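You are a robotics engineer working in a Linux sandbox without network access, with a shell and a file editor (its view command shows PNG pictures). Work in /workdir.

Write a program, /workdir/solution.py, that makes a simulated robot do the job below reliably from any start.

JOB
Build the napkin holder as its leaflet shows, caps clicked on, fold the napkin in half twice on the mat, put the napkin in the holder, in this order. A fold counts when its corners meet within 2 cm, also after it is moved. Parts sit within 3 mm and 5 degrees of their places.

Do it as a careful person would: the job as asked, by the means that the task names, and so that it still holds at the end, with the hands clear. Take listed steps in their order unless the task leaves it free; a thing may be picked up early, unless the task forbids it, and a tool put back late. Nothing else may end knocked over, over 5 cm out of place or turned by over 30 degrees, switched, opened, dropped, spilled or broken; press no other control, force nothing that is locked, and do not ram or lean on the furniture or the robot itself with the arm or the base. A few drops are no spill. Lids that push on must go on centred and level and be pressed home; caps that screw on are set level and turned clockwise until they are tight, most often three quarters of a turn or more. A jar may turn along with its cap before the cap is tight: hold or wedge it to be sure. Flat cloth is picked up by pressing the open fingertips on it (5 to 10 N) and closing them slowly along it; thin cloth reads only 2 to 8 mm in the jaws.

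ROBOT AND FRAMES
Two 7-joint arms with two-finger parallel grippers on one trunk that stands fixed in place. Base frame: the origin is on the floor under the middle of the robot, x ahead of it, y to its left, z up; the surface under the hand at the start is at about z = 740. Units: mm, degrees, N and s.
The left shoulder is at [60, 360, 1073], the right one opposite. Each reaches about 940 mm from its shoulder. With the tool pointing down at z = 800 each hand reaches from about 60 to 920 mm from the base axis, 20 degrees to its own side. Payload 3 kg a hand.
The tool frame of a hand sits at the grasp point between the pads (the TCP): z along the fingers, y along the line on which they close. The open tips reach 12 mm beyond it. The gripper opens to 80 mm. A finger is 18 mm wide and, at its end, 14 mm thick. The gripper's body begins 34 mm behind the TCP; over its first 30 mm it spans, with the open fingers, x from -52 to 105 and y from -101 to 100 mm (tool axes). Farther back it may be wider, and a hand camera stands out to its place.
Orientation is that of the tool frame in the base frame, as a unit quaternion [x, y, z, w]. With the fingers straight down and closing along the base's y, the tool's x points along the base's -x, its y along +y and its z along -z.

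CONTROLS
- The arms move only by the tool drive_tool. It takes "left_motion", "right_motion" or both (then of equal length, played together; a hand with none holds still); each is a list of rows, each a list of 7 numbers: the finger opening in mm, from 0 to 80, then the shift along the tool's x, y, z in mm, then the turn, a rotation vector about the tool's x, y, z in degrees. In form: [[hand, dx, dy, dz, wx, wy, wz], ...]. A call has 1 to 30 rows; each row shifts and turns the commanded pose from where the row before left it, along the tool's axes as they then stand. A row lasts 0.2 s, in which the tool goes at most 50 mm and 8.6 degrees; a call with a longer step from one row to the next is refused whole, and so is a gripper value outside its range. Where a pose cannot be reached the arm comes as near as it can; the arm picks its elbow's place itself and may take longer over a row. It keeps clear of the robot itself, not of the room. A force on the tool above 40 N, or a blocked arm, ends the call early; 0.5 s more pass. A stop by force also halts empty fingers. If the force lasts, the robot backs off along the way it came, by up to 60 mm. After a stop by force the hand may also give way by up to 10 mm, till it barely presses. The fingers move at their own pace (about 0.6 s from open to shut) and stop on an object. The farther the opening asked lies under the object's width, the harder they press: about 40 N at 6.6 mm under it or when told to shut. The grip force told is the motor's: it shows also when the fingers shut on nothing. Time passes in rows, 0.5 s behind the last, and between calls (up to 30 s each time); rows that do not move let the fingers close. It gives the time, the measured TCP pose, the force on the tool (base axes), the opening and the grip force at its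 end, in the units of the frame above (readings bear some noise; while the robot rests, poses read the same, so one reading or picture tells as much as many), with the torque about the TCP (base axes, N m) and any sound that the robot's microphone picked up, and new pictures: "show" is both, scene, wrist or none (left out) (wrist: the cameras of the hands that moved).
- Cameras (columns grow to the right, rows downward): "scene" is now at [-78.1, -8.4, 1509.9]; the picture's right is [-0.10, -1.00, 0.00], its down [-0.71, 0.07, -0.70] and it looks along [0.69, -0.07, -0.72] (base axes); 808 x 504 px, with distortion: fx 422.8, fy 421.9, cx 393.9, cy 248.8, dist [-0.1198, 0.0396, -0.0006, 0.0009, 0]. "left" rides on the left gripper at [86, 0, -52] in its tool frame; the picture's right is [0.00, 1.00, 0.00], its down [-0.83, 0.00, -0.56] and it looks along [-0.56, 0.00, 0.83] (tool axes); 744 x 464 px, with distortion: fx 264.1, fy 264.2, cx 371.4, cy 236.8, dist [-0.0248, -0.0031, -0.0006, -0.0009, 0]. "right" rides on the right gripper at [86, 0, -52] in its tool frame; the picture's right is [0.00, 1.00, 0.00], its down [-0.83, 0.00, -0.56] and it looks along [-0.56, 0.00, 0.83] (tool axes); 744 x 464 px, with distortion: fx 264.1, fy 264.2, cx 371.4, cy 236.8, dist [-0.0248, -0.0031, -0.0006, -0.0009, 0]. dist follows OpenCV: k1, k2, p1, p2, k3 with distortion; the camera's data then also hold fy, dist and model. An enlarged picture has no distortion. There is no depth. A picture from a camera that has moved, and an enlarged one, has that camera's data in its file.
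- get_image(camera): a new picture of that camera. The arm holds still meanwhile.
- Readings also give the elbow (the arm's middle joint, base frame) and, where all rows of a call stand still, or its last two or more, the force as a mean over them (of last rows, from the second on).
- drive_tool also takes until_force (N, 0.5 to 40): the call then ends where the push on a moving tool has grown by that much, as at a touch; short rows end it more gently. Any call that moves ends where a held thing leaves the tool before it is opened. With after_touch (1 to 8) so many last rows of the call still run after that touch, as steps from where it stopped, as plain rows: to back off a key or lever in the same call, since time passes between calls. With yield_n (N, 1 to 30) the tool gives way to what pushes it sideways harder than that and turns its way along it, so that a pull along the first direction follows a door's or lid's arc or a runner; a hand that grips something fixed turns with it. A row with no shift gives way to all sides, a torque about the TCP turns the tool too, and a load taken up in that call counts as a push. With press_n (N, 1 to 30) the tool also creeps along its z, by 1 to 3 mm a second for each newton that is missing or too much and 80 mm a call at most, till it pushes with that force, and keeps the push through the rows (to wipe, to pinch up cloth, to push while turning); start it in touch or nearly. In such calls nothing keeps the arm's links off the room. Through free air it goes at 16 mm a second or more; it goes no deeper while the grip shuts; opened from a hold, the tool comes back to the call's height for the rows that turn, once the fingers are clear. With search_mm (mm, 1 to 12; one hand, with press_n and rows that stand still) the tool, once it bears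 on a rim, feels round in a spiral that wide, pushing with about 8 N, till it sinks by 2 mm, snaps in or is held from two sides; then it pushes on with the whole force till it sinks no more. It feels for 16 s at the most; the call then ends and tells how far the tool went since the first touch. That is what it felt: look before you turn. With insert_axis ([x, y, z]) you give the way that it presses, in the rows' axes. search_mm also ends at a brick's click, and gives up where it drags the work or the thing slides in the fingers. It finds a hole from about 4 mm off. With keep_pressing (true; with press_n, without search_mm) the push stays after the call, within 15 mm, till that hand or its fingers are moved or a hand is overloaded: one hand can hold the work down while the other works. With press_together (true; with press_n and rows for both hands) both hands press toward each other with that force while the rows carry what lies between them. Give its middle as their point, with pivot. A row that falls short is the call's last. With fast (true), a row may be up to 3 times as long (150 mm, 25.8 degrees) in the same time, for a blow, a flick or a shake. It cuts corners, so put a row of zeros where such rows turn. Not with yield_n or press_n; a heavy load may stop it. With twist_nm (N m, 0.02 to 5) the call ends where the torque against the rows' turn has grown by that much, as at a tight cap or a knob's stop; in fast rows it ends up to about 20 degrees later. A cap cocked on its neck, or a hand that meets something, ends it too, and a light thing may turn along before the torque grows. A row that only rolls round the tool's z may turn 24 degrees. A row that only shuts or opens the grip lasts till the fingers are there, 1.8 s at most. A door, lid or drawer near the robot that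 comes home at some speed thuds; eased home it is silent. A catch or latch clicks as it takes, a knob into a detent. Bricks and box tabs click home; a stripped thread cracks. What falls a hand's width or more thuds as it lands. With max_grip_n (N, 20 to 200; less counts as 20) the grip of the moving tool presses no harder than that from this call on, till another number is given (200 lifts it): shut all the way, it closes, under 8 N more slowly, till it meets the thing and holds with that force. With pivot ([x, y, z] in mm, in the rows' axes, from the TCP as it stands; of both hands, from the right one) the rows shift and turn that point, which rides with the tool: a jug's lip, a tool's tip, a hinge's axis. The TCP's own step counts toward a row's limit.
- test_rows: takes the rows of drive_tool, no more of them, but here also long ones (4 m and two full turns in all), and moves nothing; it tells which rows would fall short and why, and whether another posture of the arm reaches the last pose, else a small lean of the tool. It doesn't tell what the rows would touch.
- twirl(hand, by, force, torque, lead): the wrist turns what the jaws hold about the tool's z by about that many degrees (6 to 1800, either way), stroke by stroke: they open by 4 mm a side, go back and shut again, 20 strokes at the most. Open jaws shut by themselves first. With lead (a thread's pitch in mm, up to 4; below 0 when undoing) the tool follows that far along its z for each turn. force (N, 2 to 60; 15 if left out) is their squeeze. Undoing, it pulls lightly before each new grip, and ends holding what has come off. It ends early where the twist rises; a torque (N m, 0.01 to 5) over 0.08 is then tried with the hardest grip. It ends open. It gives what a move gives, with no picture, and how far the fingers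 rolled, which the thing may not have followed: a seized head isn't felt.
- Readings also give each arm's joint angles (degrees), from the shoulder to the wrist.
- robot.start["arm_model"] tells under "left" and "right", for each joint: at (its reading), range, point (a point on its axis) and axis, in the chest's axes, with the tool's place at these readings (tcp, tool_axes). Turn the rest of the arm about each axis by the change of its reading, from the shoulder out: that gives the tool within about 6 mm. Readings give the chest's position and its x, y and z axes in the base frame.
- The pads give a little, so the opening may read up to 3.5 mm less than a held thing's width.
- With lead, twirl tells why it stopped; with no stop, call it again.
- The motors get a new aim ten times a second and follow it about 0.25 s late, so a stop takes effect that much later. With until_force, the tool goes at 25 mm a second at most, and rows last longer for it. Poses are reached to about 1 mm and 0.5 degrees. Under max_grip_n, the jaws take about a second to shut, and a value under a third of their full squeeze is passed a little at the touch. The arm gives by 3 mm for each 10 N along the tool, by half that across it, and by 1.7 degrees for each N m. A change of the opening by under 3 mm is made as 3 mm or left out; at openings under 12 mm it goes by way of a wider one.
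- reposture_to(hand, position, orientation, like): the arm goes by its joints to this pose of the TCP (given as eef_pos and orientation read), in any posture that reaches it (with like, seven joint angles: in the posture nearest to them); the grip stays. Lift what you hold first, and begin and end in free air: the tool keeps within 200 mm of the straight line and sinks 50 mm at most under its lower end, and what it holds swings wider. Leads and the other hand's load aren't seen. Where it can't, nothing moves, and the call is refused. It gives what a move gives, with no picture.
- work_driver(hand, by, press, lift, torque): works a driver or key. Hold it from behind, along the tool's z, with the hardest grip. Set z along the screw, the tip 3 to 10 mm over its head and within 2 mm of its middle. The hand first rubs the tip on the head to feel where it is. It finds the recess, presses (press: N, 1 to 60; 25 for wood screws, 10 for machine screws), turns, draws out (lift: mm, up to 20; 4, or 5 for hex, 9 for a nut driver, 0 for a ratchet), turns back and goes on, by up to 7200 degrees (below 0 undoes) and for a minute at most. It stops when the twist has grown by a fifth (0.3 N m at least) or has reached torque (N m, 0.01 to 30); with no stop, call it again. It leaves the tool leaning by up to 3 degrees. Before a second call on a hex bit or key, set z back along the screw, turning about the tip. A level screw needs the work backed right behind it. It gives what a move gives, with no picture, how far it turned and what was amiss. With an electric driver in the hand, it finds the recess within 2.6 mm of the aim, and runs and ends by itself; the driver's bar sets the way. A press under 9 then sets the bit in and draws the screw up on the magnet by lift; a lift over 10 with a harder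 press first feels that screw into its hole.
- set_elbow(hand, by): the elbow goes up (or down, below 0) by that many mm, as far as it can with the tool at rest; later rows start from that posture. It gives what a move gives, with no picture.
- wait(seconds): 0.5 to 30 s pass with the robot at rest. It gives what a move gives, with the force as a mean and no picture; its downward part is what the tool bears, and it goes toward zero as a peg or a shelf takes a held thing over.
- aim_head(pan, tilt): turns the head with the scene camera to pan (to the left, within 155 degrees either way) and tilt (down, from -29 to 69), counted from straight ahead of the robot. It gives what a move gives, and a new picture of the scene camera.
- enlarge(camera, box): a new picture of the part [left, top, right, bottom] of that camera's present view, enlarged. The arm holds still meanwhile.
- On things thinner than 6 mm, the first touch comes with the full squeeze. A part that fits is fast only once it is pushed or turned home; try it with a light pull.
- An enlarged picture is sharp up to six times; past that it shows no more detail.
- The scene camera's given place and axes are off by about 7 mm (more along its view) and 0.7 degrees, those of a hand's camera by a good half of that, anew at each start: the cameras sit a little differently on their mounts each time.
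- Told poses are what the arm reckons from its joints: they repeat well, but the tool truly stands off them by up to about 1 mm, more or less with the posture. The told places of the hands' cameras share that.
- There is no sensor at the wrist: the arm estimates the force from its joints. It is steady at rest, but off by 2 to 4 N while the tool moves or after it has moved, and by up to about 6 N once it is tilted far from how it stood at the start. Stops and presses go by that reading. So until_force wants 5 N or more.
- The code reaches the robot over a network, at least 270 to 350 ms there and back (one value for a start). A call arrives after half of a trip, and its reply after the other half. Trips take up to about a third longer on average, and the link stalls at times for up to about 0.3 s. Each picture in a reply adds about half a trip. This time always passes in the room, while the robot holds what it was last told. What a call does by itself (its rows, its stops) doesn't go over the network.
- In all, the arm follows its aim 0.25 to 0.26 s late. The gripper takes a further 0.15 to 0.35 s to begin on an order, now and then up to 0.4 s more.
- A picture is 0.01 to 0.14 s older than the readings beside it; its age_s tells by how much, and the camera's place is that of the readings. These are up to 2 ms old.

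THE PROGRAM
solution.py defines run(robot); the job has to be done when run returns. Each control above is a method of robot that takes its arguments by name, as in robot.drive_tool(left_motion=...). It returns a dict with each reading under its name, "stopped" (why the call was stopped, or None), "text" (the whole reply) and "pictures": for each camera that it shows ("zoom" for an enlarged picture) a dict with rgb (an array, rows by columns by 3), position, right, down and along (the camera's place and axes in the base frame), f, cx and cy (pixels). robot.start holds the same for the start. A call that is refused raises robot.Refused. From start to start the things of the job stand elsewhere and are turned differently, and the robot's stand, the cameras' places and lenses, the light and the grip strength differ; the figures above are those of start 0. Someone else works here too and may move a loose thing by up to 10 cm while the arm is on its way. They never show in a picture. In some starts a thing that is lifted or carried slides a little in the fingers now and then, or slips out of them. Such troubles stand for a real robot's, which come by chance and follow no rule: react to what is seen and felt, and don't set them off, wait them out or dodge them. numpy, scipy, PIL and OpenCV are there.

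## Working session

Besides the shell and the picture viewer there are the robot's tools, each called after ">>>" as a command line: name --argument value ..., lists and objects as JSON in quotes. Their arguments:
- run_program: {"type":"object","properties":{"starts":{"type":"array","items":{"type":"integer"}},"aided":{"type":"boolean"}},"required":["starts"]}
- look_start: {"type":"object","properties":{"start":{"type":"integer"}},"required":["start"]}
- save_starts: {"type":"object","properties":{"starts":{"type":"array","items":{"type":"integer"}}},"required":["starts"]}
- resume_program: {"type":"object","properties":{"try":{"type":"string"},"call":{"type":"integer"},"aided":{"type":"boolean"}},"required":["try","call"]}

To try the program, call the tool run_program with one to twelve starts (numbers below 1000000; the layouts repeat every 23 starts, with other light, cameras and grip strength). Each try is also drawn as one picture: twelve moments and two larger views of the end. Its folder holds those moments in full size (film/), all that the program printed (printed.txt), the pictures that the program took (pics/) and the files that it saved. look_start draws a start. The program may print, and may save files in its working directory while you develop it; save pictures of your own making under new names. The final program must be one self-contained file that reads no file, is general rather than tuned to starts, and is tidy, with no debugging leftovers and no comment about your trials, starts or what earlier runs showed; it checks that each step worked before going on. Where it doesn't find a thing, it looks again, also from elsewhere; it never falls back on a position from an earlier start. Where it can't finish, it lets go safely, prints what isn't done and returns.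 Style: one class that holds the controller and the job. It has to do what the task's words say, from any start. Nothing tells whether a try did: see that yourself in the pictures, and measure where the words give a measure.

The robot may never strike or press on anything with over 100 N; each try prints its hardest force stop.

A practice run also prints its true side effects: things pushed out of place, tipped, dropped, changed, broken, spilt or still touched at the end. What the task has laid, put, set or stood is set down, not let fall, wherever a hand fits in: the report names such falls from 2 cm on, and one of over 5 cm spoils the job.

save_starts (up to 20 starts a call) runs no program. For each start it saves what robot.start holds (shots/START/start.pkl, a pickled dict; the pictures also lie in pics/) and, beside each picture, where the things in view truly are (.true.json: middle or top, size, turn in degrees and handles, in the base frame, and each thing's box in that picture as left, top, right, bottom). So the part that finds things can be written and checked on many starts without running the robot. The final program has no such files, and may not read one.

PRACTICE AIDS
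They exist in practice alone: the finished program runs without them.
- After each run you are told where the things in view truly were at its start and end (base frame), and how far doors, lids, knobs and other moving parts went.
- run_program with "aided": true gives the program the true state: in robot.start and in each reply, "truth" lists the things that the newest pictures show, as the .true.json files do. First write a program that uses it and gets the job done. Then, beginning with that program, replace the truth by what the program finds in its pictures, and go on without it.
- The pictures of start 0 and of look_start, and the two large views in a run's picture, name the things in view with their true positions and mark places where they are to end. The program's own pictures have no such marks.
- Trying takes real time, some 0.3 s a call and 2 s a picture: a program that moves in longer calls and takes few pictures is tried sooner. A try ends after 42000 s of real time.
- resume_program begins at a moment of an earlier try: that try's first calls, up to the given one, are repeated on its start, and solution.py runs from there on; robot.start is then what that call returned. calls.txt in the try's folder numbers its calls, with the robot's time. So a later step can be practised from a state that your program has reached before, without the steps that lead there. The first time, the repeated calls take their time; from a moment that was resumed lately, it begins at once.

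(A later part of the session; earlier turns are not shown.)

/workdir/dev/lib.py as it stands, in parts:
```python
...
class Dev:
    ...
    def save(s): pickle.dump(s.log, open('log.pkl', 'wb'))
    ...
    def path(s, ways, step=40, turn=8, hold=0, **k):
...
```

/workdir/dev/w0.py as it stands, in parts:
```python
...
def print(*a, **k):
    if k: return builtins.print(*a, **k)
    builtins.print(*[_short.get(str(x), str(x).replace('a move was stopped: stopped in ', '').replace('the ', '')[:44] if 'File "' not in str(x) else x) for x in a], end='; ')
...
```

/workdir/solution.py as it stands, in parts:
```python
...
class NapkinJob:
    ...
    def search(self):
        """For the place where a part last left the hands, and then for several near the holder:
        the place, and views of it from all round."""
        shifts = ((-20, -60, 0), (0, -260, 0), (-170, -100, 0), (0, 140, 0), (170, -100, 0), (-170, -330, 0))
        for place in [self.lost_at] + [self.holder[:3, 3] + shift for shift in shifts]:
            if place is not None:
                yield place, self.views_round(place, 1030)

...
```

>>> run_program --starts '[558,559,560,561,562,563,564,565,566,579,580,567]'

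```text
start 558: the program ran to its end; ended at 751 s after 336 calls; force stops 0; side effects: none; picture: runs/284_start558/film.png
truly, at the start (base frame, mm): holder middle [620.0, -95.0, 768.0], turned -79.0 degrees; snowflake panel middle [640.0, -294.0, 764.0], turned 8.0 degrees; lettered panel middle [645.0, -330.0, 764.0], turned 8.0 degrees; snowflake panel middle [650.0, -365.0, 764.0], turned 8.0 degrees; lettered panel middle [655.0, -401.0, 764.0], turned 8.0 degrees; snow cap middle [802.0, 19.0, 750.0], turned 141.0 degrees; snow cap middle [805.0, -55.0, 750.0], turned -75.0 degrees; snow cap middle [803.0, -266.0, 750.0], turned 5.0 degrees; snow cap middle [802.0, -130.0, 750.0], turned -2.0 degrees; napkin middle [712.0, 324.0, 741.0], its own corners [[501.0, 430.0, 741.0], [603.0, 114.0, 741.0], [921.0, 223.0, 741.0], [823.0, 526.0, 741.0]], 98% lying open; mat top [710.0, 260.0, 740.0], turned 90.0 degrees; holder top [620.0, -95.0, 748.0], turned 101.0 degrees; panel rest middle [647.0, -347.0, 748.0], turned -82.0 degrees; long snowflake arm middle [585.0, -472.0, 746.0], turned -3.0 degrees; long snowflake arm middle [735.0, -472.0, 746.0], turned 3.0 degrees; long snowflake arm middle [585.0, -538.0, 746.0], turned 1.0 degrees
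truly, at the end (base frame, mm): holder middle [619.0, -100.0, 768.0], turned -78.0 degrees; snowflake panel middle [641.0, -208.0, 768.0], turned 12.0 degrees; lettered panel middle [511.0, -123.0, 768.0], turned 102.0 degrees; snowflake panel middle [596.0, 8.0, 768.0], turned 12.0 degrees; lettered panel middle [727.0, -77.0, 768.0], turned 102.0 degrees; snow cap middle [705.0, 30.0, 798.0], turned -147.0 degrees; snow cap middle [489.0, -14.0, 798.0], turned 137.0 degrees; snow cap middle [533.0, -230.0, 798.0], turned 25.0 degrees; snow cap middle [749.0, -186.0, 798.0], turned 32.0 degrees; napkin middle [620.0, -98.0, 750.0], its own corners [[682.0, -2.0, 751.0], [677.0, -2.0, 749.0], [680.0, -3.0, 749.0], [682.0, -6.0, 750.0]], 26% lying open; mat top [710.0, 260.0, 740.0], turned 90.0 degrees; holder top [619.0, -100.0, 748.0], turned 102.0 degrees; star ornament pack middle [550.0, 760.0, 778.0], turned -90.0 degrees; long snowflake arm middle [585.0, -670.0, 746.0], turned 3.0 degrees; snowflake ornament pack middle [650.0, 760.0, 778.0], turned -84.0 degrees; long snowflake arm middle [585.0, -604.0, 746.0], turned -2.0 degrees
the jaws missed the part
Done.

start 559: the program ran to its end; ended at 774 s after 335 calls; force stops 0; side effects: none; picture: runs/284_start559/film.png
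truly, at the start (base frame, mm): holder middle [559.0, -68.0, 768.0], turned -177.0 degrees; snowflake panel middle [578.0, -291.0, 764.0], turned -8.0 degrees; lettered panel middle [573.0, -326.0, 764.0], turned -8.0 degrees; snowflake panel middle [568.0, -362.0, 764.0], turned -8.0 degrees; lettered panel middle [563.0, -398.0, 764.0], turned -8.0 degrees; snow cap middle [795.0, -31.0, 750.0], turned -82.0 degrees; snow cap middle [732.0, -7.0, 750.0], turned 103.0 degrees; snow cap middle [762.0, 37.0, 750.0], turned -117.0 degrees; snow cap middle [811.0, 37.0, 750.0], turned -51.0 degrees; napkin middle [687.0, 305.0, 741.0], its own corners [[485.0, 429.0, 741.0], [561.0, 105.0, 741.0], [887.0, 187.0, 741.0], [814.0, 498.0, 741.0]], 98% lying open; mat top [710.0, 260.0, 740.0], turned 90.0 degrees; holder top [559.0, -68.0, 748.0], turned 3.0 degrees; panel rest middle [571.0, -344.0, 748.0], turned -98.0 degrees; long snowflake arm middle [585.0, -472.0, 746.0], turned -3.0 degrees; long snowflake arm middle [585.0, -538.0, 746.0], turned 1.0 degrees; long snowflake arm middle [735.0, -472.0, 746.0], turned 3.0 degrees
truly, at the end (base frame, mm): holder middle [554.0, -80.0, 768.0], turned -177.0 degrees; snowflake panel middle [664.0, -75.0, 768.0], turned 93.0 degrees; lettered panel middle [549.0, 30.0, 768.0], turned 3.0 degrees; snowflake panel middle [444.0, -85.0, 768.0], turned 93.0 degrees; lettered panel middle [560.0, -190.0, 768.0], turned 3.0 degrees; snow cap middle [669.0, -185.0, 798.0], turned -102.0 degrees; snow cap middle [450.0, -196.0, 798.0], turned 103.0 degrees; snow cap middle [439.0, 24.0, 798.0], turned -127.0 degrees; snow cap middle [658.0, 35.0, 798.0], turned -61.0 degrees; napkin middle [555.0, -77.0, 750.0], its own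 corners [[633.0, 9.0, 751.0], [627.0, 7.0, 749.0], [630.0, 7.0, 749.0], [630.0, 6.0, 750.0]], 26% lying open; mat top [710.0, 260.0, 740.0], turned 90.0 degrees; holder top [554.0, -80.0, 748.0], turned 3.0 degrees; star ornament pack middle [550.0, 760.0, 778.0], turned -90.0 degrees; long snowflake arm middle [585.0, -670.0, 746.0], turned 3.0 degrees; long snowflake arm middle [585.0, -604.0, 746.0], turned -2.0 degrees; snowflake ornament pack middle [650.0, 760.0, 778.0], turned -84.0 degrees
Done.

start 560: the program ran to its end; ended at 804 s after 372 calls; force stops 0; side effects: none; picture: runs/284_start560/film.png
truly, at the start (base frame, mm): holder middle [596.0, -196.0, 768.0], turned -90.0 degrees; snowflake panel middle [599.0, -393.0, 764.0], turned -19.0 degrees; lettered panel middle [588.0, -427.0, 764.0], turned -19.0 degrees; snowflake panel middle [576.0, -461.0, 764.0], turned -19.0 degrees; lettered panel middle [564.0, -495.0, 764.0], turned -19.0 degrees; snow cap middle [749.0, -299.0, 750.0], turned 10.0 degrees; snow cap middle [773.0, -105.0, 750.0], turned -121.0 degrees; snow cap middle [774.0, -236.0, 750.0], turned 73.0 degrees; snow cap middle [799.0, -289.0, 750.0], turned -128.0 degrees; napkin middle [737.0, 171.0, 741.0], its own corners [[557.0, 326.0, 741.0], [581.0, -7.0, 741.0], [916.0, 24.0, 741.0], [893.0, 342.0, 741.0]], 98% lying open; mat top [710.0, 160.0, 740.0], turned 90.0 degrees; holder top [596.0, -196.0, 748.0], turned 90.0 degrees; panel rest middle [582.0, -444.0, 748.0], turned -109.0 degrees; long snowflake arm middle [585.0, -572.0, 746.0], turned -3.0 degrees; long snowflake arm middle [585.0, -638.0, 746.0], turned 1.0 degrees; long snowflake arm middle [735.0, -572.0, 746.0], turned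 3.0 degrees
truly, at the end (base frame, mm): holder middle [594.0, -206.0, 768.0], turned -89.0 degrees; snowflake panel middle [592.0, -96.0, 768.0], turned 1.0 degrees; lettered panel middle [705.0, -205.0, 768.0], turned 91.0 degrees; snowflake panel middle [597.0, -317.0, 768.0], turned 1.0 degrees; lettered panel middle [484.0, -208.0, 768.0], turned 91.0 degrees; snow cap middle [707.0, -314.0, 798.0], turned 11.0 degrees; snow cap middle [482.0, -99.0, 798.0], turned -101.0 degrees; snow cap middle [702.0, -94.0, 799.0], turned 83.0 degrees; snow cap middle [487.0, -319.0, 798.0], turned -108.0 degrees; napkin middle [595.0, -206.0, 750.0], its own corners [[673.0, -122.0, 751.0], [669.0, -125.0, 749.0], [674.0, -125.0, 749.0], [671.0, -127.0, 750.0]], 26% lying open; mat top [710.0, 160.0, 740.0], turned 90.0 degrees; holder top [594.0, -206.0, 748.0], turned 91.0 degrees; star ornament pack middle [550.0, 660.0, 778.0], turned -90.0 degrees; long snowflake arm middle [585.0, -704.0, 746.0], turned -2.0 degrees; long snowflake arm middle [585.0, -638.0, 746.0], turned 1.0 degrees; long snowflake arm middle [585.0, -770.0, 746.0], turned 3.0 degrees
the cap isn't turned as it seemed to be
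the cap isn't turned as it seemed to be
the ridge doesn't hold all the layers
Done.

start 561: the program ran to its end; ended at 835 s after 378 calls; force stops 0; side effects: none; picture: runs/284_start561/film.png
truly, at the start (base frame, mm): holder middle [611.0, -67.0, 768.0], turned -87.0 degrees; snowflake panel middle [548.0, -256.0, 764.0], turned -15.0 degrees; lettered panel middle [539.0, -291.0, 764.0], turned -15.0 degrees; snowflake panel middle [529.0, -326.0, 764.0], turned -15.0 degrees; lettered panel middle [520.0, -361.0, 764.0], turned -15.0 degrees; snow cap middle [804.0, -18.0, 750.0], turned -10.0 degrees; snow cap middle [751.0, -238.0, 750.0], turned -178.0 degrees; snow cap middle [758.0, -348.0, 750.0], turned -11.0 degrees; snow cap middle [810.0, -212.0, 750.0], turned -101.0 degrees; napkin middle [733.0, 291.0, 741.0], its own corners [[572.0, 464.0, 741.0], [558.0, 131.0, 741.0], [894.0, 123.0, 741.0], [907.0, 442.0, 741.0]], 97% lying open; mat top [710.0, 260.0, 740.0], turned 90.0 degrees; holder top [611.0, -67.0, 748.0], turned 93.0 degrees; panel rest middle [534.0, -309.0, 748.0], turned -105.0 degrees; long snowflake arm middle [585.0, -472.0, 746.0], turned -3.0 degrees; long snowflake arm middle [585.0, -538.0, 746.0], turned 1.0 degrees; long snowflake arm middle [735.0, -472.0, 746.0], turned 3.0 degrees
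truly, at the end (base frame, mm): holder middle [606.0, -76.0, 768.0], turned -87.0 degrees; snowflake panel middle [600.0, 34.0, 768.0], turned 3.0 degrees; lettered panel middle [716.0, -69.0, 768.0], turned 93.0 degrees; snowflake panel middle [612.0, -186.0, 768.0], turned 3.0 degrees; lettered panel middle [496.0, -82.0, 768.0], turned 93.0 degrees; snow cap middle [503.0, -192.0, 798.0], turned 179.0 degrees; snow cap middle [490.0, 28.0, 798.0], turned 72.0 degrees; snow cap middle [722.0, -179.0, 798.0], turned 7.0 degrees; snow cap middle [709.0, 40.0, 798.0], turned -80.0 degrees; napkin middle [601.0, -76.0, 750.0], its own corners [[678.0, 9.0, 751.0], [672.0, 9.0, 749.0], [677.0, 7.0, 749.0], [677.0, 5.0, 750.0]], 26% lying open; mat top [710.0, 260.0, 740.0], turned 90.0 degrees; holder top [606.0, -76.0, 748.0], turned 93.0 degrees; star ornament pack middle [550.0, 760.0, 778.0], turned -90.0 degrees; long snowflake arm middle [585.0, -670.0, 746.0], turned 3.0 degrees; snowflake ornament pack middle [650.0, 760.0, 778.0], turned -84.0 degrees; long snowflake arm middle [585.0, -604.0, 746.0], turned -2.0 degrees
the ridge doesn't hold all the layers
Done.

start 562: the program ran to its end; ended at 723 s after 331 calls; force stops 0; side effects: none; picture: runs/284_start562/film.png
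truly, at the start (base frame, mm): holder middle [558.0, -74.0, 768.0], turned -87.0 degrees; snowflake panel middle [550.0, -252.0, 764.0], turned 3.0 degrees; lettered panel middle [552.0, -288.0, 764.0], turned 3.0 degrees; snowflake panel middle [554.0, -324.0, 764.0], turned 3.0 degrees; lettered panel middle [556.0, -360.0, 764.0], turned 3.0 degrees; snow cap middle [742.0, 35.0, 750.0], turned -73.0 degrees; snow cap middle [716.0, -7.0, 750.0], turned 178.0 degrees; snow cap middle [741.0, -176.0, 750.0], turned -119.0 degrees; snow cap middle [799.0, -136.0, 750.0], turned -112.0 degrees; napkin middle [735.0, 314.0, 741.0], its own corners [[553.0, 465.0, 741.0], [582.0, 132.0, 741.0], [917.0, 169.0, 741.0], [888.0, 487.0, 741.0]], 98% lying open; mat top [710.0, 260.0, 740.0], turned 90.0 degrees; holder top [558.0, -74.0, 748.0], turned 93.0 degrees; panel rest middle [553.0, -306.0, 748.0], turned -87.0 degrees; long snowflake arm middle [585.0, -472.0, 746.0], turned -3.0 degrees; napkin holder leaflet middle [944.0, -165.0, 873.0], turned -90.0 degrees; long snowflake arm middle [735.0, -472.0, 746.0], turned 3.0 degrees
truly, at the end (base frame, mm): holder middle [554.0, -82.0, 768.0], turned -86.0 degrees; snowflake panel middle [547.0, 28.0, 768.0], turned 4.0 degrees; lettered panel middle [445.0, -89.0, 768.0], turned 94.0 degrees; snowflake panel middle [562.0, -191.0, 768.0], turned 4.0 degrees; lettered panel middle [664.0, -74.0, 768.0], turned 94.0 degrees; snow cap middle [657.0, 35.0, 799.0], turned 39.0 degrees; snow cap middle [437.0, 21.0, 798.0], turned -146.0 degrees; snow cap middle [452.0, -199.0, 798.0], turned -80.0 degrees; snow cap middle [671.0, -184.0, 798.0], turned -72.0 degrees; napkin middle [556.0, -80.0, 750.0], its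 own corners [[632.0, 8.0, 751.0], [625.0, 4.0, 749.0], [631.0, 4.0, 749.0], [629.0, 4.0, 750.0]], 26% lying open; mat top [710.0, 260.0, 740.0], turned 90.0 degrees; holder top [554.0, -82.0, 748.0], turned 94.0 degrees; star ornament pack middle [550.0, 760.0, 778.0], turned -90.0 degrees; long snowflake arm middle [585.0, -670.0, 746.0], turned 3.0 degrees; snowflake ornament pack middle [650.0, 760.0, 778.0], turned -84.0 degrees; long snowflake arm middle [585.0, -604.0, 746.0], turned -2.0 degrees
Done.

start 563: the program ran to its end; ended at 911 s after 400 calls; force stops 1, the hardest at 40 N; side effects: none; picture: runs/284_start563/film.png
truly, at the start (base frame, mm): holder middle [589.0, -80.0, 768.0], turned -74.0 degrees; snowflake panel middle [560.0, -292.0, 764.0], turned 9.0 degrees; lettered panel middle [565.0, -327.0, 764.0], turned 9.0 degrees; snowflake panel middle [570.0, -363.0, 764.0], turned 9.0 degrees; lettered panel middle [576.0, -399.0, 764.0], turned 9.0 degrees; snow cap middle [816.0, -70.0, 750.0], turned -71.0 degrees; snow cap middle [781.0, -256.0, 750.0], turned 163.0 degrees; snow cap middle [786.0, -186.0, 750.0], turned 69.0 degrees; snow cap middle [726.0, -364.0, 750.0], turned 39.0 degrees; napkin middle [720.0, 311.0, 741.0], its own corners [[541.0, 466.0, 741.0], [563.0, 135.0, 741.0], [898.0, 163.0, 741.0], [877.0, 480.0, 741.0]], 98% lying open; mat top [710.0, 260.0, 740.0], turned 90.0 degrees; holder top [589.0, -80.0, 748.0], turned 106.0 degrees; panel rest middle [568.0, -345.0, 748.0], turned -81.0 degrees; long snowflake arm middle [585.0, -472.0, 746.0], turned -3.0 degrees; long snowflake arm middle [585.0, -538.0, 746.0], turned 1.0 degrees
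truly, at the end (base frame, mm): holder middle [587.0, -87.0, 768.0], turned -74.0 degrees; snowflake panel middle [619.0, -192.0, 768.0], turned 16.0 degrees; lettered panel middle [482.0, -117.0, 768.0], turned 106.0 degrees; snowflake panel middle [556.0, 19.0, 768.0], turned 16.0 degrees; lettered panel middle [693.0, -56.0, 768.0], turned -74.0 degrees; snow cap middle [723.0, -162.0, 798.0], turned 68.0 degrees; snow cap middle [512.0, -223.0, 798.0], turned -178.0 degrees; snow cap middle [451.0, -12.0, 798.0], turned 89.0 degrees; snow cap middle [662.0, 50.0, 798.0], turned 69.0 degrees; napkin middle [587.0, -83.0, 750.0], its own corners [[641.0, 18.0, 752.0], [637.0, 15.0, 749.0], [639.0, 16.0, 750.0], [639.0, 15.0, 751.0]], 26% lying open; mat top [710.0, 260.0, 740.0], turned 90.0 degrees; holder top [587.0, -87.0, 748.0], turned 106.0 degrees; star ornament pack middle [550.0, 760.0, 778.0], turned -90.0 degrees; long snowflake arm middle [585.0, -670.0, 746.0], turned 3.0 degrees; long snowflake arm middle [585.0, -604.0, 746.0], turned -2.0 degrees; snowflake ornament pack middle [650.0, 760.0, 778.0], turned -84.0 degrees
a move was stopped: stopped in row 19 (right hand): the held thing left the tool; the commanded pose is now the measured one
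Done.

start 564: the program ran to its end; ended at 695 s after 326 calls; force stops 0; side effects: none; picture: runs/284_start564/film.png
truly, at the start (base frame, mm): holder middle [615.0, -285.0, 768.0], turned 86.0 degrees; snowflake panel middle [530.0, -481.0, 764.0], turned -18.0 degrees; lettered panel middle [519.0, -516.0, 764.0], turned -18.0 degrees; snowflake panel middle [509.0, -550.0, 764.0], turned -18.0 degrees; lettered panel middle [498.0, -584.0, 764.0], turned -18.0 degrees; snow cap middle [782.0, -181.0, 750.0], turned -86.0 degrees; snow cap middle [780.0, -228.0, 750.0], turned -61.0 degrees; snow cap middle [799.0, -310.0, 750.0], turned -96.0 degrees; snow cap middle [798.0, -431.0, 750.0], turned 54.0 degrees; napkin middle [750.0, 99.0, 741.0], its own corners [[564.0, 245.0, 741.0], [601.0, -86.0, 741.0], [935.0, -42.0, 741.0], [899.0, 275.0, 741.0]], 98% lying open; mat top [710.0, 60.0, 740.0], turned 90.0 degrees; holder top [615.0, -285.0, 748.0], turned -94.0 degrees; panel rest middle [514.0, -533.0, 748.0], turned -108.0 degrees; long snowflake arm middle [585.0, -672.0, 746.0], turned -3.0 degrees
truly, at the end (base frame, mm): holder middle [614.0, -288.0, 768.0], turned 87.0 degrees; snowflake panel middle [608.0, -399.0, 768.0], turned -3.0 degrees; lettered panel middle [504.0, -282.0, 768.0], turned 87.0 degrees; snowflake panel middle [620.0, -178.0, 768.0], turned -3.0 degrees; lettered panel middle [724.0, -295.0, 768.0], turned 87.0 degrees; snow cap middle [511.0, -172.0, 798.0], turned -86.0 degrees; snow cap middle [498.0, -392.0, 798.0], turned -11.0 degrees; snow cap middle [730.0, -185.0, 798.0], turned -86.0 degrees; snow cap middle [718.0, -404.0, 798.0], turned 43.0 degrees; napkin middle [615.0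, -286.0, 750.0], its own corners [[700.0, -207.0, 751.0], [693.0, -208.0, 749.0], [700.0, -212.0, 749.0], [697.0, -211.0, 750.0]], 26% lying open; mat top [710.0, 60.0, 740.0], turned 90.0 degrees; holder top [614.0, -288.0, 748.0], turned -93.0 degrees; star ornament pack middle [550.0, 560.0, 778.0], turned -90.0 degrees; long snowflake arm middle [585.0, -672.0, 746.0], turned -3.0 degrees; long snowflake arm middle [585.0, -738.0, 746.0], turned 1.0 degrees; long snowflake arm middle [585.0, -804.0, 746.0], turned -2.0 degrees
Done.

start 565: the program ran to its end; ended at 685 s after 315 calls; force stops 0; side effects: none; picture: runs/284_start565/film.png
truly, at the start (base frame, mm): holder middle [584.0, -102.0, 768.0], turned 94.0 degrees; snowflake panel middle [618.0, -285.0, 764.0], turned -1.0 degrees; lettered panel middle [617.0, -321.0, 764.0], turned -1.0 degrees; snowflake panel middle [617.0, -357.0, 764.0], turned -1.0 degrees; lettered panel middle [616.0, -393.0, 764.0], turned -1.0 degrees; snow cap middle [786.0, -245.0, 750.0], turned 57.0 degrees; snow cap middle [756.0, -46.0, 750.0], turned -103.0 degrees; snow cap middle [773.0, -317.0, 750.0], turned -164.0 degrees; snow cap middle [794.0, -91.0, 750.0], turned -114.0 degrees; napkin middle [742.0, 318.0, 741.0], its own corners [[548.0, 453.0, 741.0], [605.0, 124.0, 741.0], [935.0, 189.0, 741.0], [879.0, 503.0, 741.0]], 98% lying open; mat top [710.0, 260.0, 740.0], turned 90.0 degrees; holder top [584.0, -102.0, 748.0], turned -86.0 degrees; panel rest middle [617.0, -339.0, 748.0], turned -91.0 degrees; long snowflake arm middle [585.0, -472.0, 746.0], turned -3.0 degrees; long snowflake arm middle [735.0, -472.0, 746.0], turned 3.0 degrees; long snowflake arm middle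 [585.0, -538.0, 746.0], turned 1.0 degrees
truly, at the end (base frame, mm): holder middle [579.0, -110.0, 768.0], turned 94.0 degrees; snowflake panel middle [571.0, 0.0, 768.0], turned 4.0 degrees; lettered panel middle [690.0, -103.0, 768.0], turned 94.0 degrees; snowflake panel middle [588.0, -219.0, 768.0], turned 4.0 degrees; lettered panel middle [470.0, -117.0, 768.0], turned 94.0 degrees; snow cap middle [462.0, -8.0, 798.0], turned 88.0 degrees; snow cap middle [682.0, 7.0, 799.0], turned -74.0 degrees; snow cap middle [477.0, -227.0, 799.0], turned -144.0 degrees; snow cap middle [697.0, -212.0, 799.0], turned 96.0 degrees; napkin middle [582.0, -107.0, 750.0], its own corners [[657.0, -20.0, 751.0], [654.0, -24.0, 749.0], [655.0, -22.0, 750.0], [656.0, -24.0, 750.0]], 26% lying open; mat top [710.0, 260.0, 740.0], turned 90.0 degrees; holder top [579.0, -110.0, 748.0], turned -86.0 degrees; star ornament pack middle [550.0, 760.0, 778.0], turned -90.0 degrees; long snowflake arm middle [585.0, -670.0, 746.0], turned 3.0 degrees; snowflake ornament pack middle [650.0, 760.0, 778.0], turned -84.0 degrees; long snowflake arm middle [585.0, -604.0, 746.0], turned -2.0 degrees
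Done.

start 566: the program ran to its end; ended at 858 s after 424 calls; force stops 0; side effects: none; picture: runs/284_start566/film.png
truly, at the start (base frame, mm): holder middle [559.0, -83.0, 768.0], turned -89.0 degrees; snowflake panel middle [642.0, -272.0, 764.0], turned -12.0 degrees; lettered panel middle [635.0, -308.0, 764.0], turned -12.0 degrees; snowflake panel middle [627.0, -343.0, 764.0], turned -12.0 degrees; lettered panel middle [620.0, -378.0, 764.0], turned -12.0 degrees; snow cap middle [728.0, -24.0, 750.0], turned -96.0 degrees; snow cap middle [792.0, -44.0, 750.0], turned 73.0 degrees; snow cap middle [817.0, -157.0, 750.0], turned -86.0 degrees; snow cap middle [784.0, -285.0, 750.0], turned -114.0 degrees; napkin middle [763.0, 320.0, 741.0], its own corners [[564.0, 448.0, 741.0], [633.0, 122.0, 741.0], [961.0, 199.0, 741.0], [894.0, 510.0, 741.0]], 98% lying open; mat top [710.0, 260.0, 740.0], turned 90.0 degrees; holder top [559.0, -83.0, 748.0], turned 91.0 degrees; panel rest middle [631.0, -325.0, 748.0], turned -102.0 degrees; long snowflake arm middle [585.0, -472.0, 746.0], turned -3.0 degrees; long snowflake arm middle [585.0, -538.0, 746.0], turned 1.0 degrees; long snowflake arm middle [735.0, -472.0, 746.0], turned 3.0 degrees
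truly, at the end (base frame, mm): holder middle [553.0, -89.0, 768.0], turned -90.0 degrees; snowflake panel middle [552.0, 21.0, 768.0], turned 1.0 degrees; lettered panel middle [663.0, -89.0, 768.0], turned 90.0 degrees; snowflake panel middle [553.0, -200.0, 768.0], turned 0.0 degrees; lettered panel middle [442.0, -90.0, 768.0], turned 90.0 degrees; snow cap middle [443.0, -200.0, 799.0], turned -87.0 degrees; snow cap middle [662.0, 22.0, 798.0], turned 62.0 degrees; snow cap middle [663.0, -198.0, 798.0], turned -87.0 degrees; snow cap middle [442.0, 20.0, 798.0], turned -75.0 degrees; napkin middle [554.0, -86.0, 750.0], its own corners [[635.0, -4.0, 751.0], [629.0, -3.0, 749.0], [633.0, -5.0, 749.0], [632.0, -7.0, 750.0]], 25% lying open; mat top [710.0, 260.0, 740.0], turned 90.0 degrees; holder top [553.0, -89.0, 748.0], turned 90.0 degrees; star ornament pack middle [550.0, 760.0, 778.0], turned -90.0 degrees; long snowflake arm middle [585.0, -670.0, 746.0], turned 3.0 degrees; long snowflake arm middle [585.0, -604.0, 746.0], turned -2.0 degrees; snowflake ornament pack middle [650.0, 760.0, 778.0], turned -84.0 degrees
the cap isn't where it was
Done.

start 579: the program ran to its end; ended at 996 s after 435 calls; force stops 0; side effects: none; picture: runs/284_start579/film.png
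truly, at the start (base frame, mm): holder middle [528.0, -69.0, 768.0], turned -97.0 degrees; snowflake panel middle [598.0, -237.0, 764.0], turned -1.0 degrees; lettered panel middle [597.0, -273.0, 764.0], turned -1.0 degrees; snowflake panel middle [596.0, -309.0, 764.0], turned -1.0 degrees; lettered panel middle [596.0, -345.0, 764.0], turned -1.0 degrees; snow cap middle [792.0, 11.0, 750.0], turned 35.0 degrees; snow cap middle [770.0, -330.0, 750.0], turned -46.0 degrees; snow cap middle [730.0, 7.0, 750.0], turned 44.0 degrees; snow cap middle [717.0, -163.0, 750.0], turned -54.0 degrees; napkin middle [737.0, 258.0, 741.0], its own corners [[557.0, 412.0, 741.0], [582.0, 79.0, 741.0], [917.0, 112.0, 741.0], [892.0, 429.0, 741.0]], 97% lying open; mat top [710.0, 260.0, 740.0], turned 90.0 degrees; holder top [528.0, -69.0, 748.0], turned 83.0 degrees; panel rest middle [597.0, -291.0, 748.0], turned -91.0 degrees; long snowflake arm middle [585.0, -472.0, 746.0], turned -3.0 degrees; long snowflake arm middle [585.0, -538.0, 746.0], turned 1.0 degrees; long snowflake arm middle [735.0, -472.0, 746.0], turned 3.0 degrees
truly, at the end (base frame, mm): holder middle [525.0, -73.0, 768.0], turned -97.0 degrees; snowflake panel middle [538.0, 36.0, 768.0], turned -7.0 degrees; lettered panel middle [635.0, -86.0, 768.0], turned 83.0 degrees; snowflake panel middle [512.0, -182.0, 768.0], turned -7.0 degrees; lettered panel middle [416.0, -60.0, 768.0], turned 83.0 degrees; snow cap middle [621.0, -196.0, 799.0], turned 25.0 degrees; snow cap middle [429.0, 49.0, 798.0], turned 3.0 degrees; snow cap middle [647.0, 23.0, 798.0], turned -161.0 degrees; snow cap middle [403.0, -169.0, 798.0], turned -167.0 degrees; napkin middle [527.0, -71.0, 750.0], its own corners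 [[617.0, 0.0, 752.0], [612.0, -2.0, 749.0], [616.0, -3.0, 750.0], [615.0, -4.0, 751.0]], 26% lying open; mat top [710.0, 260.0, 740.0], turned 90.0 degrees; holder top [525.0, -73.0, 748.0], turned 83.0 degrees; star ornament pack middle [550.0, 760.0, 778.0], turned -90.0 degrees; long snowflake arm middle [585.0, -670.0, 746.0], turned 3.0 degrees; long snowflake arm middle [585.0, -604.0, 746.0], turned -2.0 degrees; snowflake ornament pack middle [650.0, 760.0, 778.0], turned -84.0 degrees
a move was stopped: stopped in row 7 (left hand): the held thing left the tool; the commanded pose is now the measured one
the cap isn't turned as it seemed to be
a move was stopped: stopped in row 15 (left hand): the held thing left the tool; the commanded pose is now the measured one
the cap isn't where it was
the cap isn't where it was
the cap isn't turned as it seemed to be
Done.

start 580: the program ran to its end; ended at 699 s after 325 calls; force stops 0; side effects: none; picture: runs/284_start580/film.png
truly, at the start (base frame, mm): holder middle [647.0, -97.0, 768.0], turned -84.0 degrees; snowflake panel middle [649.0, -290.0, 764.0], turned -9.0 degrees; lettered panel middle [643.0, -326.0, 764.0], turned -9.0 degrees; snowflake panel middle [638.0, -361.0, 764.0], turned -9.0 degrees; lettered panel middle [632.0, -397.0, 764.0], turned -9.0 degrees; snow cap middle [814.0, -24.0, 750.0], turned -109.0 degrees; snow cap middle [816.0, 42.0, 750.0], turned -106.0 degrees; snow cap middle [813.0, -125.0, 750.0], turned -93.0 degrees; snow cap middle [798.0, -356.0, 750.0], turned 149.0 degrees; napkin middle [652.0, 278.0, 741.0], its own corners [[496.0, 456.0, 741.0], [472.0, 123.0, 741.0], [808.0, 105.0, 741.0], [831.0, 424.0, 741.0]], 98% lying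 open; mat top [710.0, 260.0, 740.0], turned 90.0 degrees; holder top [647.0, -97.0, 748.0], turned 96.0 degrees; panel rest middle [640.0, -344.0, 748.0], turned -99.0 degrees; long snowflake arm middle [585.0, -472.0, 746.0], turned -3.0 degrees; long snowflake arm middle [735.0, -472.0, 746.0], turned 3.0 degrees; long snowflake arm middle [585.0, -538.0, 746.0], turned 1.0 degrees
truly, at the end (base frame, mm): holder middle [646.0, -106.0, 768.0], turned -85.0 degrees; snowflake panel middle [636.0, 4.0, 768.0], turned 5.0 degrees; lettered panel middle [756.0, -95.0, 768.0], turned 95.0 degrees; snowflake panel middle [656.0, -216.0, 768.0], turned 5.0 degrees; lettered panel middle [536.0, -116.0, 768.0], turned 95.0 degrees; snow cap middle [526.0, -6.0, 798.0], turned -79.0 degrees; snow cap middle [546.0, -226.0, 799.0], turned -148.0 degrees; snow cap middle [745.0, 14.0, 798.0], turned -74.0 degrees; snow cap middle [765.0, -205.0, 798.0], turned 160.0 degrees; napkin middle [646.0, -103.0, 750.0], its own corners [[719.0, -14.0, 751.0], [714.0, -18.0, 749.0], [717.0, -15.0, 750.0], [718.0, -18.0, 750.0]], 26% lying open; mat top [710.0, 260.0, 740.0], turned 90.0 degrees; holder top [646.0, -106.0, 748.0], turned 95.0 degrees; star ornament pack middle [550.0, 760.0, 778.0], turned -90.0 degrees; long snowflake arm middle [585.0, -670.0, 746.0], turned 3.0 degrees; snowflake ornament pack middle [650.0, 760.0, 778.0], turned -84.0 degrees; long snowflake arm middle [585.0, -604.0, 746.0], turned -2.0 degrees
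Done.

start 567: the program ran to its end; ended at 808 s after 351 calls; force stops 1, the hardest at 46 N; side effects: none; picture: runs/284_start567/film.png
truly, at the start (base frame, mm): holder middle [563.0, 23.0, 768.0], turned -88.0 degrees; snowflake panel middle [621.0, -145.0, 764.0], turned 1.0 degrees; lettered panel middle [622.0, -181.0, 764.0], turned 1.0 degrees; snowflake panel middle [622.0, -217.0, 764.0], turned 1.0 degrees; lettered panel middle [623.0, -253.0, 764.0], turned 1.0 degrees; snow cap middle [749.0, 15.0, 750.0], turned -96.0 degrees; snow cap middle [811.0, 28.0, 750.0], turned -123.0 degrees; snow cap middle [764.0, -142.0, 750.0], turned -39.0 degrees; snow cap middle [761.0, -87.0, 750.0], turned -137.0 degrees; napkin middle [671.0, 390.0, 741.0], its own corners [[451.0, 476.0, 741.0], [582.0, 170.0, 741.0], [889.0, 309.0, 741.0], [762.0, 601.0, 741.0]], 98% lying open; mat top [710.0, 360.0, 740.0], turned 90.0 degrees; holder top [563.0, 23.0, 748.0], turned 92.0 degrees; panel rest middle [622.0, -199.0, 748.0], turned -89.0 degrees; long snowflake arm middle [585.0, -372.0, 746.0], turned -3.0 degrees; long snowflake arm middle [735.0, -372.0, 746.0], turned 3.0 degrees; napkin holder leaflet middle [945.0, -56.0, 873.0], turned -89.0 degrees
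truly, at the end (base frame, mm): holder middle [559.0, 15.0, 768.0], turned -88.0 degrees; snowflake panel middle [556.0, 126.0, 768.0], turned 2.0 degrees; lettered panel middle [669.0, 19.0, 768.0], turned 92.0 degrees; snowflake panel middle [562.0, -94.0, 768.0], turned 2.0 degrees; lettered panel middle [449.0, 13.0, 768.0], turned 92.0 degrees; snow cap middle [672.0, -91.0, 798.0], turned -66.0 degrees; snow cap middle [666.0, 129.0, 798.0], turned -123.0 degrees; snow cap middle [446.0, 122.0, 798.0], turned -8.0 degrees; snow cap middle [452.0, -98.0, 798.0], turned 122.0 degrees; napkin middle [560.0, 18.0, 750.0], its own corners [[640.0, 102.0, 752.0], [637.0, 98.0, 749.0], [638.0, 99.0, 750.0], [637.0, 98.0, 751.0]], 27% lying open; mat top [710.0, 360.0, 740.0], turned 90.0 degrees; holder top [559.0, 15.0, 748.0], turned 92.0 degrees; star ornament pack middle [550.0, 860.0, 778.0], turned -90.0 degrees; long snowflake arm middle [585.0, -570.0, 746.0], turned 3.0 degrees; snowflake ornament pack middle [650.0, 860.0, 778.0], turned -84.0 degrees; long snowflake arm middle [585.0, -504.0, 746.0], turned -2.0 degrees
Done.
```

```bash
cd /workdir; cmp solution.py runs/284_start567/solution.py && echo same; awk 'NF>4' runs/284_start567/calls.txt | head -5; awk 'NF>4' runs/284_start563/calls.txt | head -5; python - <<'E'
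import glob, os, numpy as np
from PIL import Image
out=Image.new('RGB',(1200,900))
for i,s in enumerate((558,559,560,561,562,563,564,565,566,567,579,580)):
    d=f'runs/284_start{s}'
    fs=sorted([f for f in glob.glob(d+'/pics/*.png')],key=lambda f:int(os.path.basename(f).split('_')[0]))
    im=Image.open(fs[-1]).convert('RGB'); print(s,os.path.basename(fs[-1]),end='; ')
    w,h=im.size; out.paste(im.crop((w//2-200,h//2-190,w//2+200,h//2+110)),(400*(i%3),300*(i//3))) if False else out.paste(im.crop((w//2-190,h//2-232,w//2+190,h//2+148)).resize((300,300)),(300*(i%4),300*(i//4)))
out.save('v/end284.png')
E
```

```text
same
558 383_right.png; 559 383_right.png; 560 421_right.png; 561 428_right.png; 562 379_right.png; 563 449_right.png; 564 371_right.png; 565 362_right.png; 566 474_right.png; 567 399_right.png; 579 487_right.png; 580 369_right.png; 
```

View /workdir/v/end284.png

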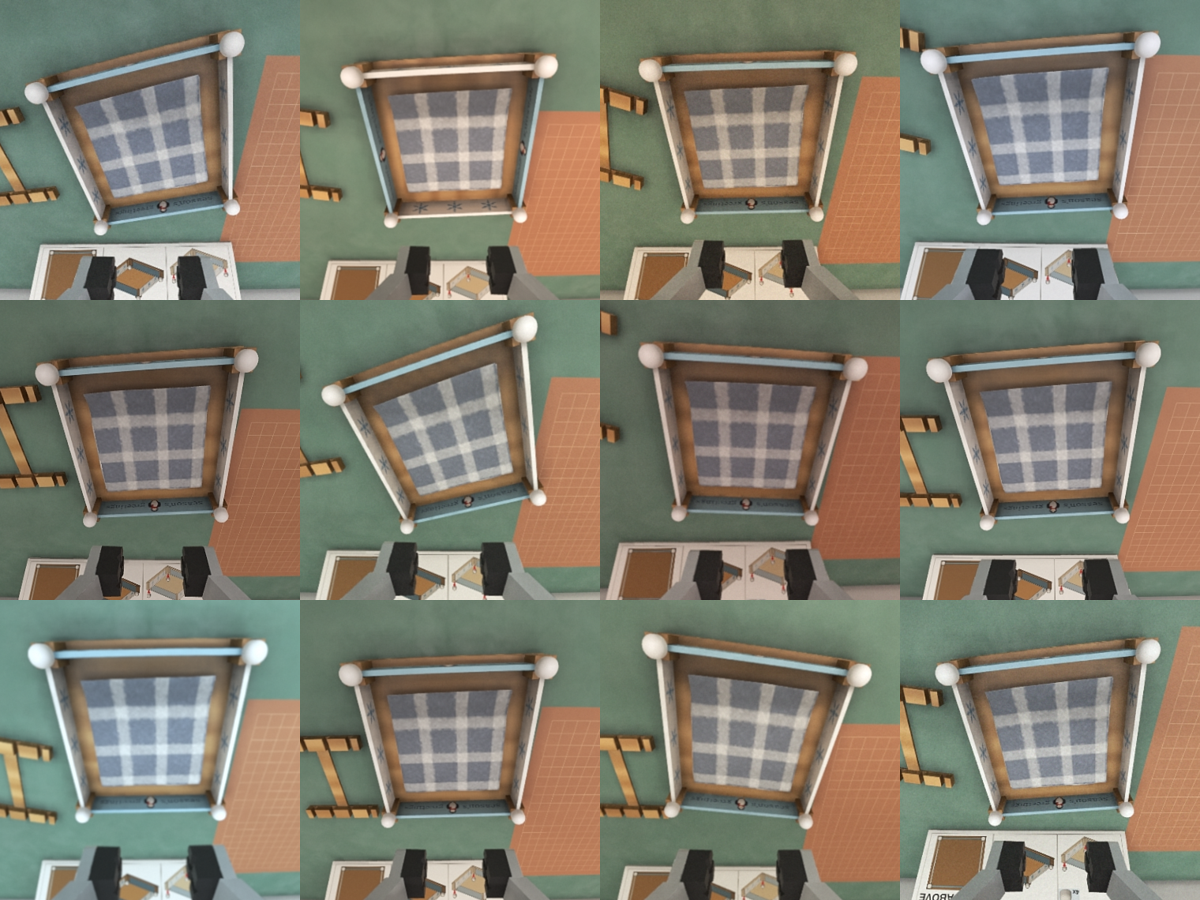

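```bash
cd /workdir && python - <<'E'
from PIL import Image
out=Image.new('RGB',(1200,330))
for i,(f,c) in enumerate((('runs/284_start563/pics/449_right.png',(394,255)),('runs/284_start558/pics/383_right.png',(392,262)))):
    out.paste(Image.open(f).convert('RGB').crop((c[0]-60,c[1]-33,c[0]+60,c[1]+33)).resize((600,330),Image.BICUBIC),(600*i,0))
out.save('v/peng.png')
import ast,re
s=open('solution.py').read(); t=ast.parse(s)
names=[n.name for n in ast.walk(t) if isinstance(n,(ast.FunctionDef,ast.ClassDef))]
consts=[x.id for n in t.body if isinstance(n,ast.Assign) for x in ast.walk(n.targets[0]) if isinstance(x,ast.Name)]
print('unused:',[n for n in names+consts if len(re.findall(r'\b'+n+r'\b',s))<2])
print('classes:',[n.name for n in t.body if isinstance(n,ast.ClassDef)])
print('longest line',max(map(len,s.splitlines())))
print([l.strip() for l in s.splitlines() if re.search(r'trial|\btries showed|earlier run|seen in|start \d|TODO|debug|open\(|import os|pickle|truth',l,re.I)])
print([l.strip() for l in s.splitlines() if 'print(' in l])
E
diff <(cat src/*.py) solution.py && echo clean-build
```

```text
unused: ['__init__']
classes: ['Trouble', 'Misfit', 'NapkinJob']
longest line 155
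[]
['print(trouble)', 'print(trouble)', 'print(trouble)', 'print(trouble)', "print(f'Not done: {self.left_to_do()}.' if self.left_to_do() else 'Done.')"]
clean-build
```

View /workdir/v/peng.png

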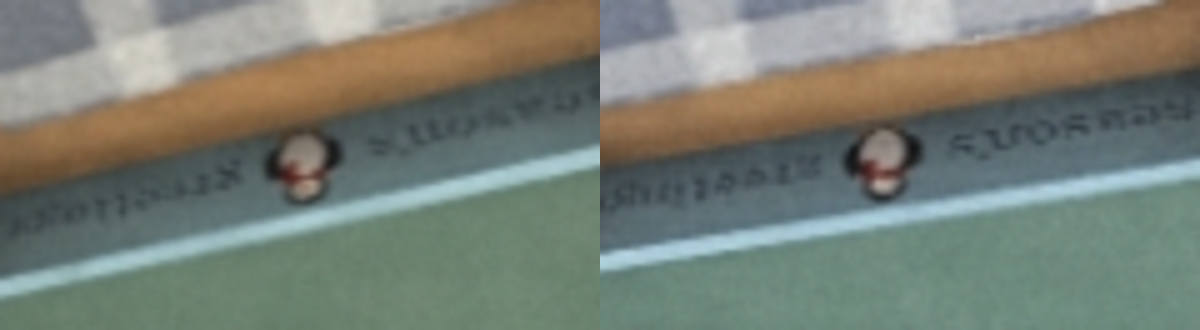

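```bash
cd /workdir && python - <<'E'
from PIL import Image
out=Image.new('RGB',(1280,1200))
for i,s in enumerate((563,579)): out.paste(Image.open(f'runs/284_start{s}/film.png').convert('RGB').crop((0,0,1280,600)),(0,600*i))
out.save('v/slips.png')
E
```

```text
(no output)
```

View /workdir/v/slips.png

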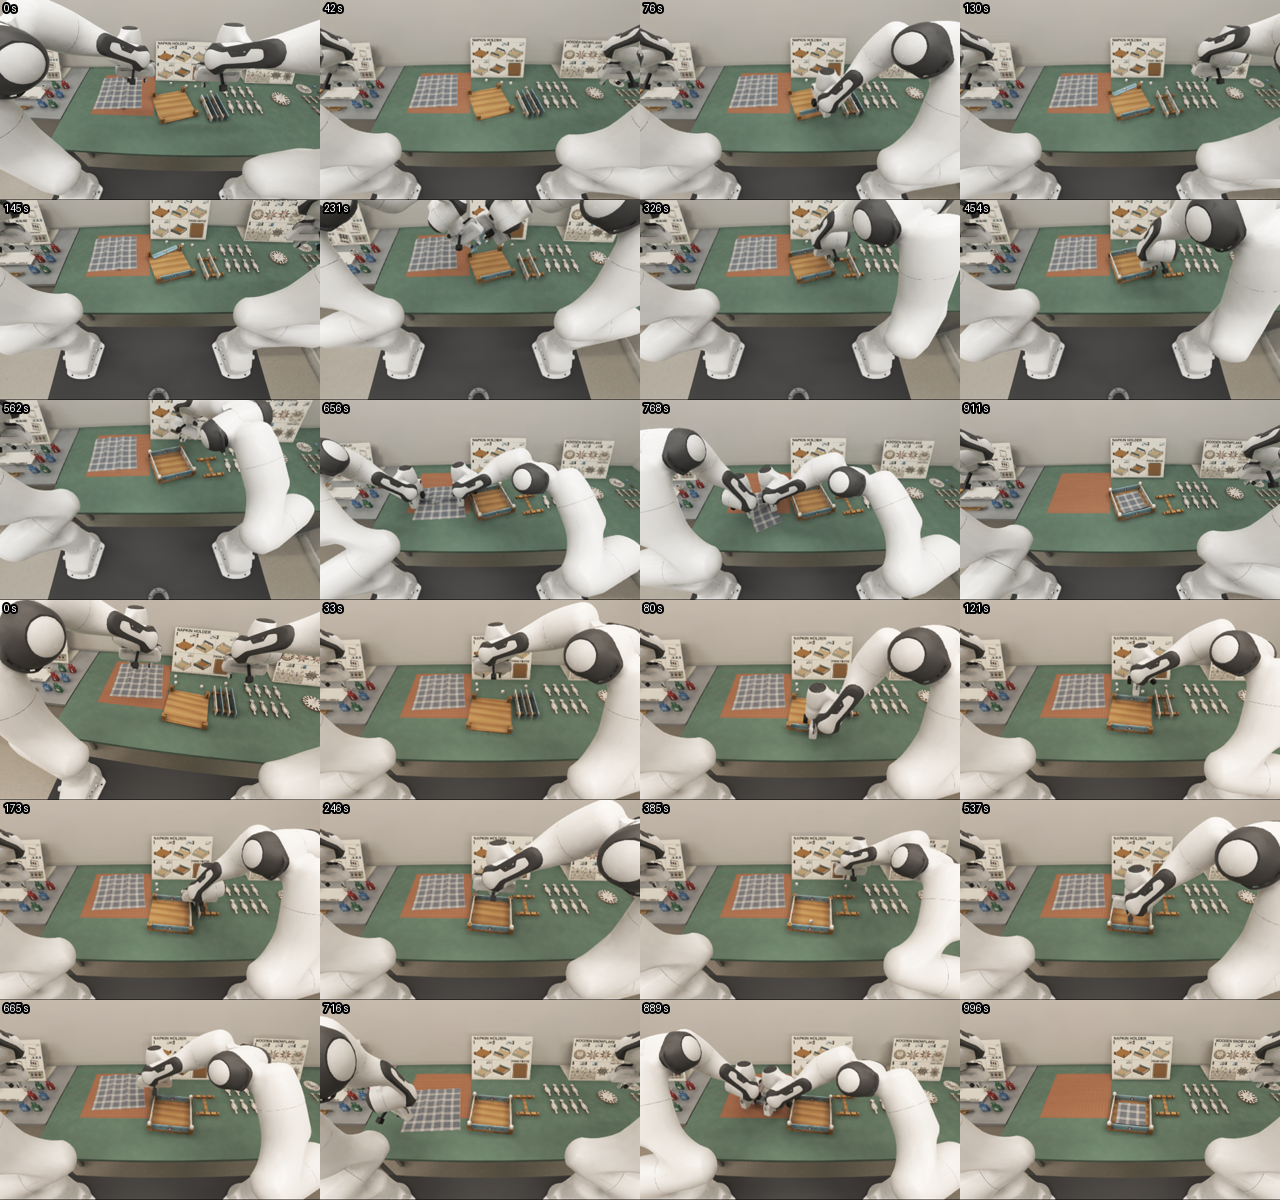

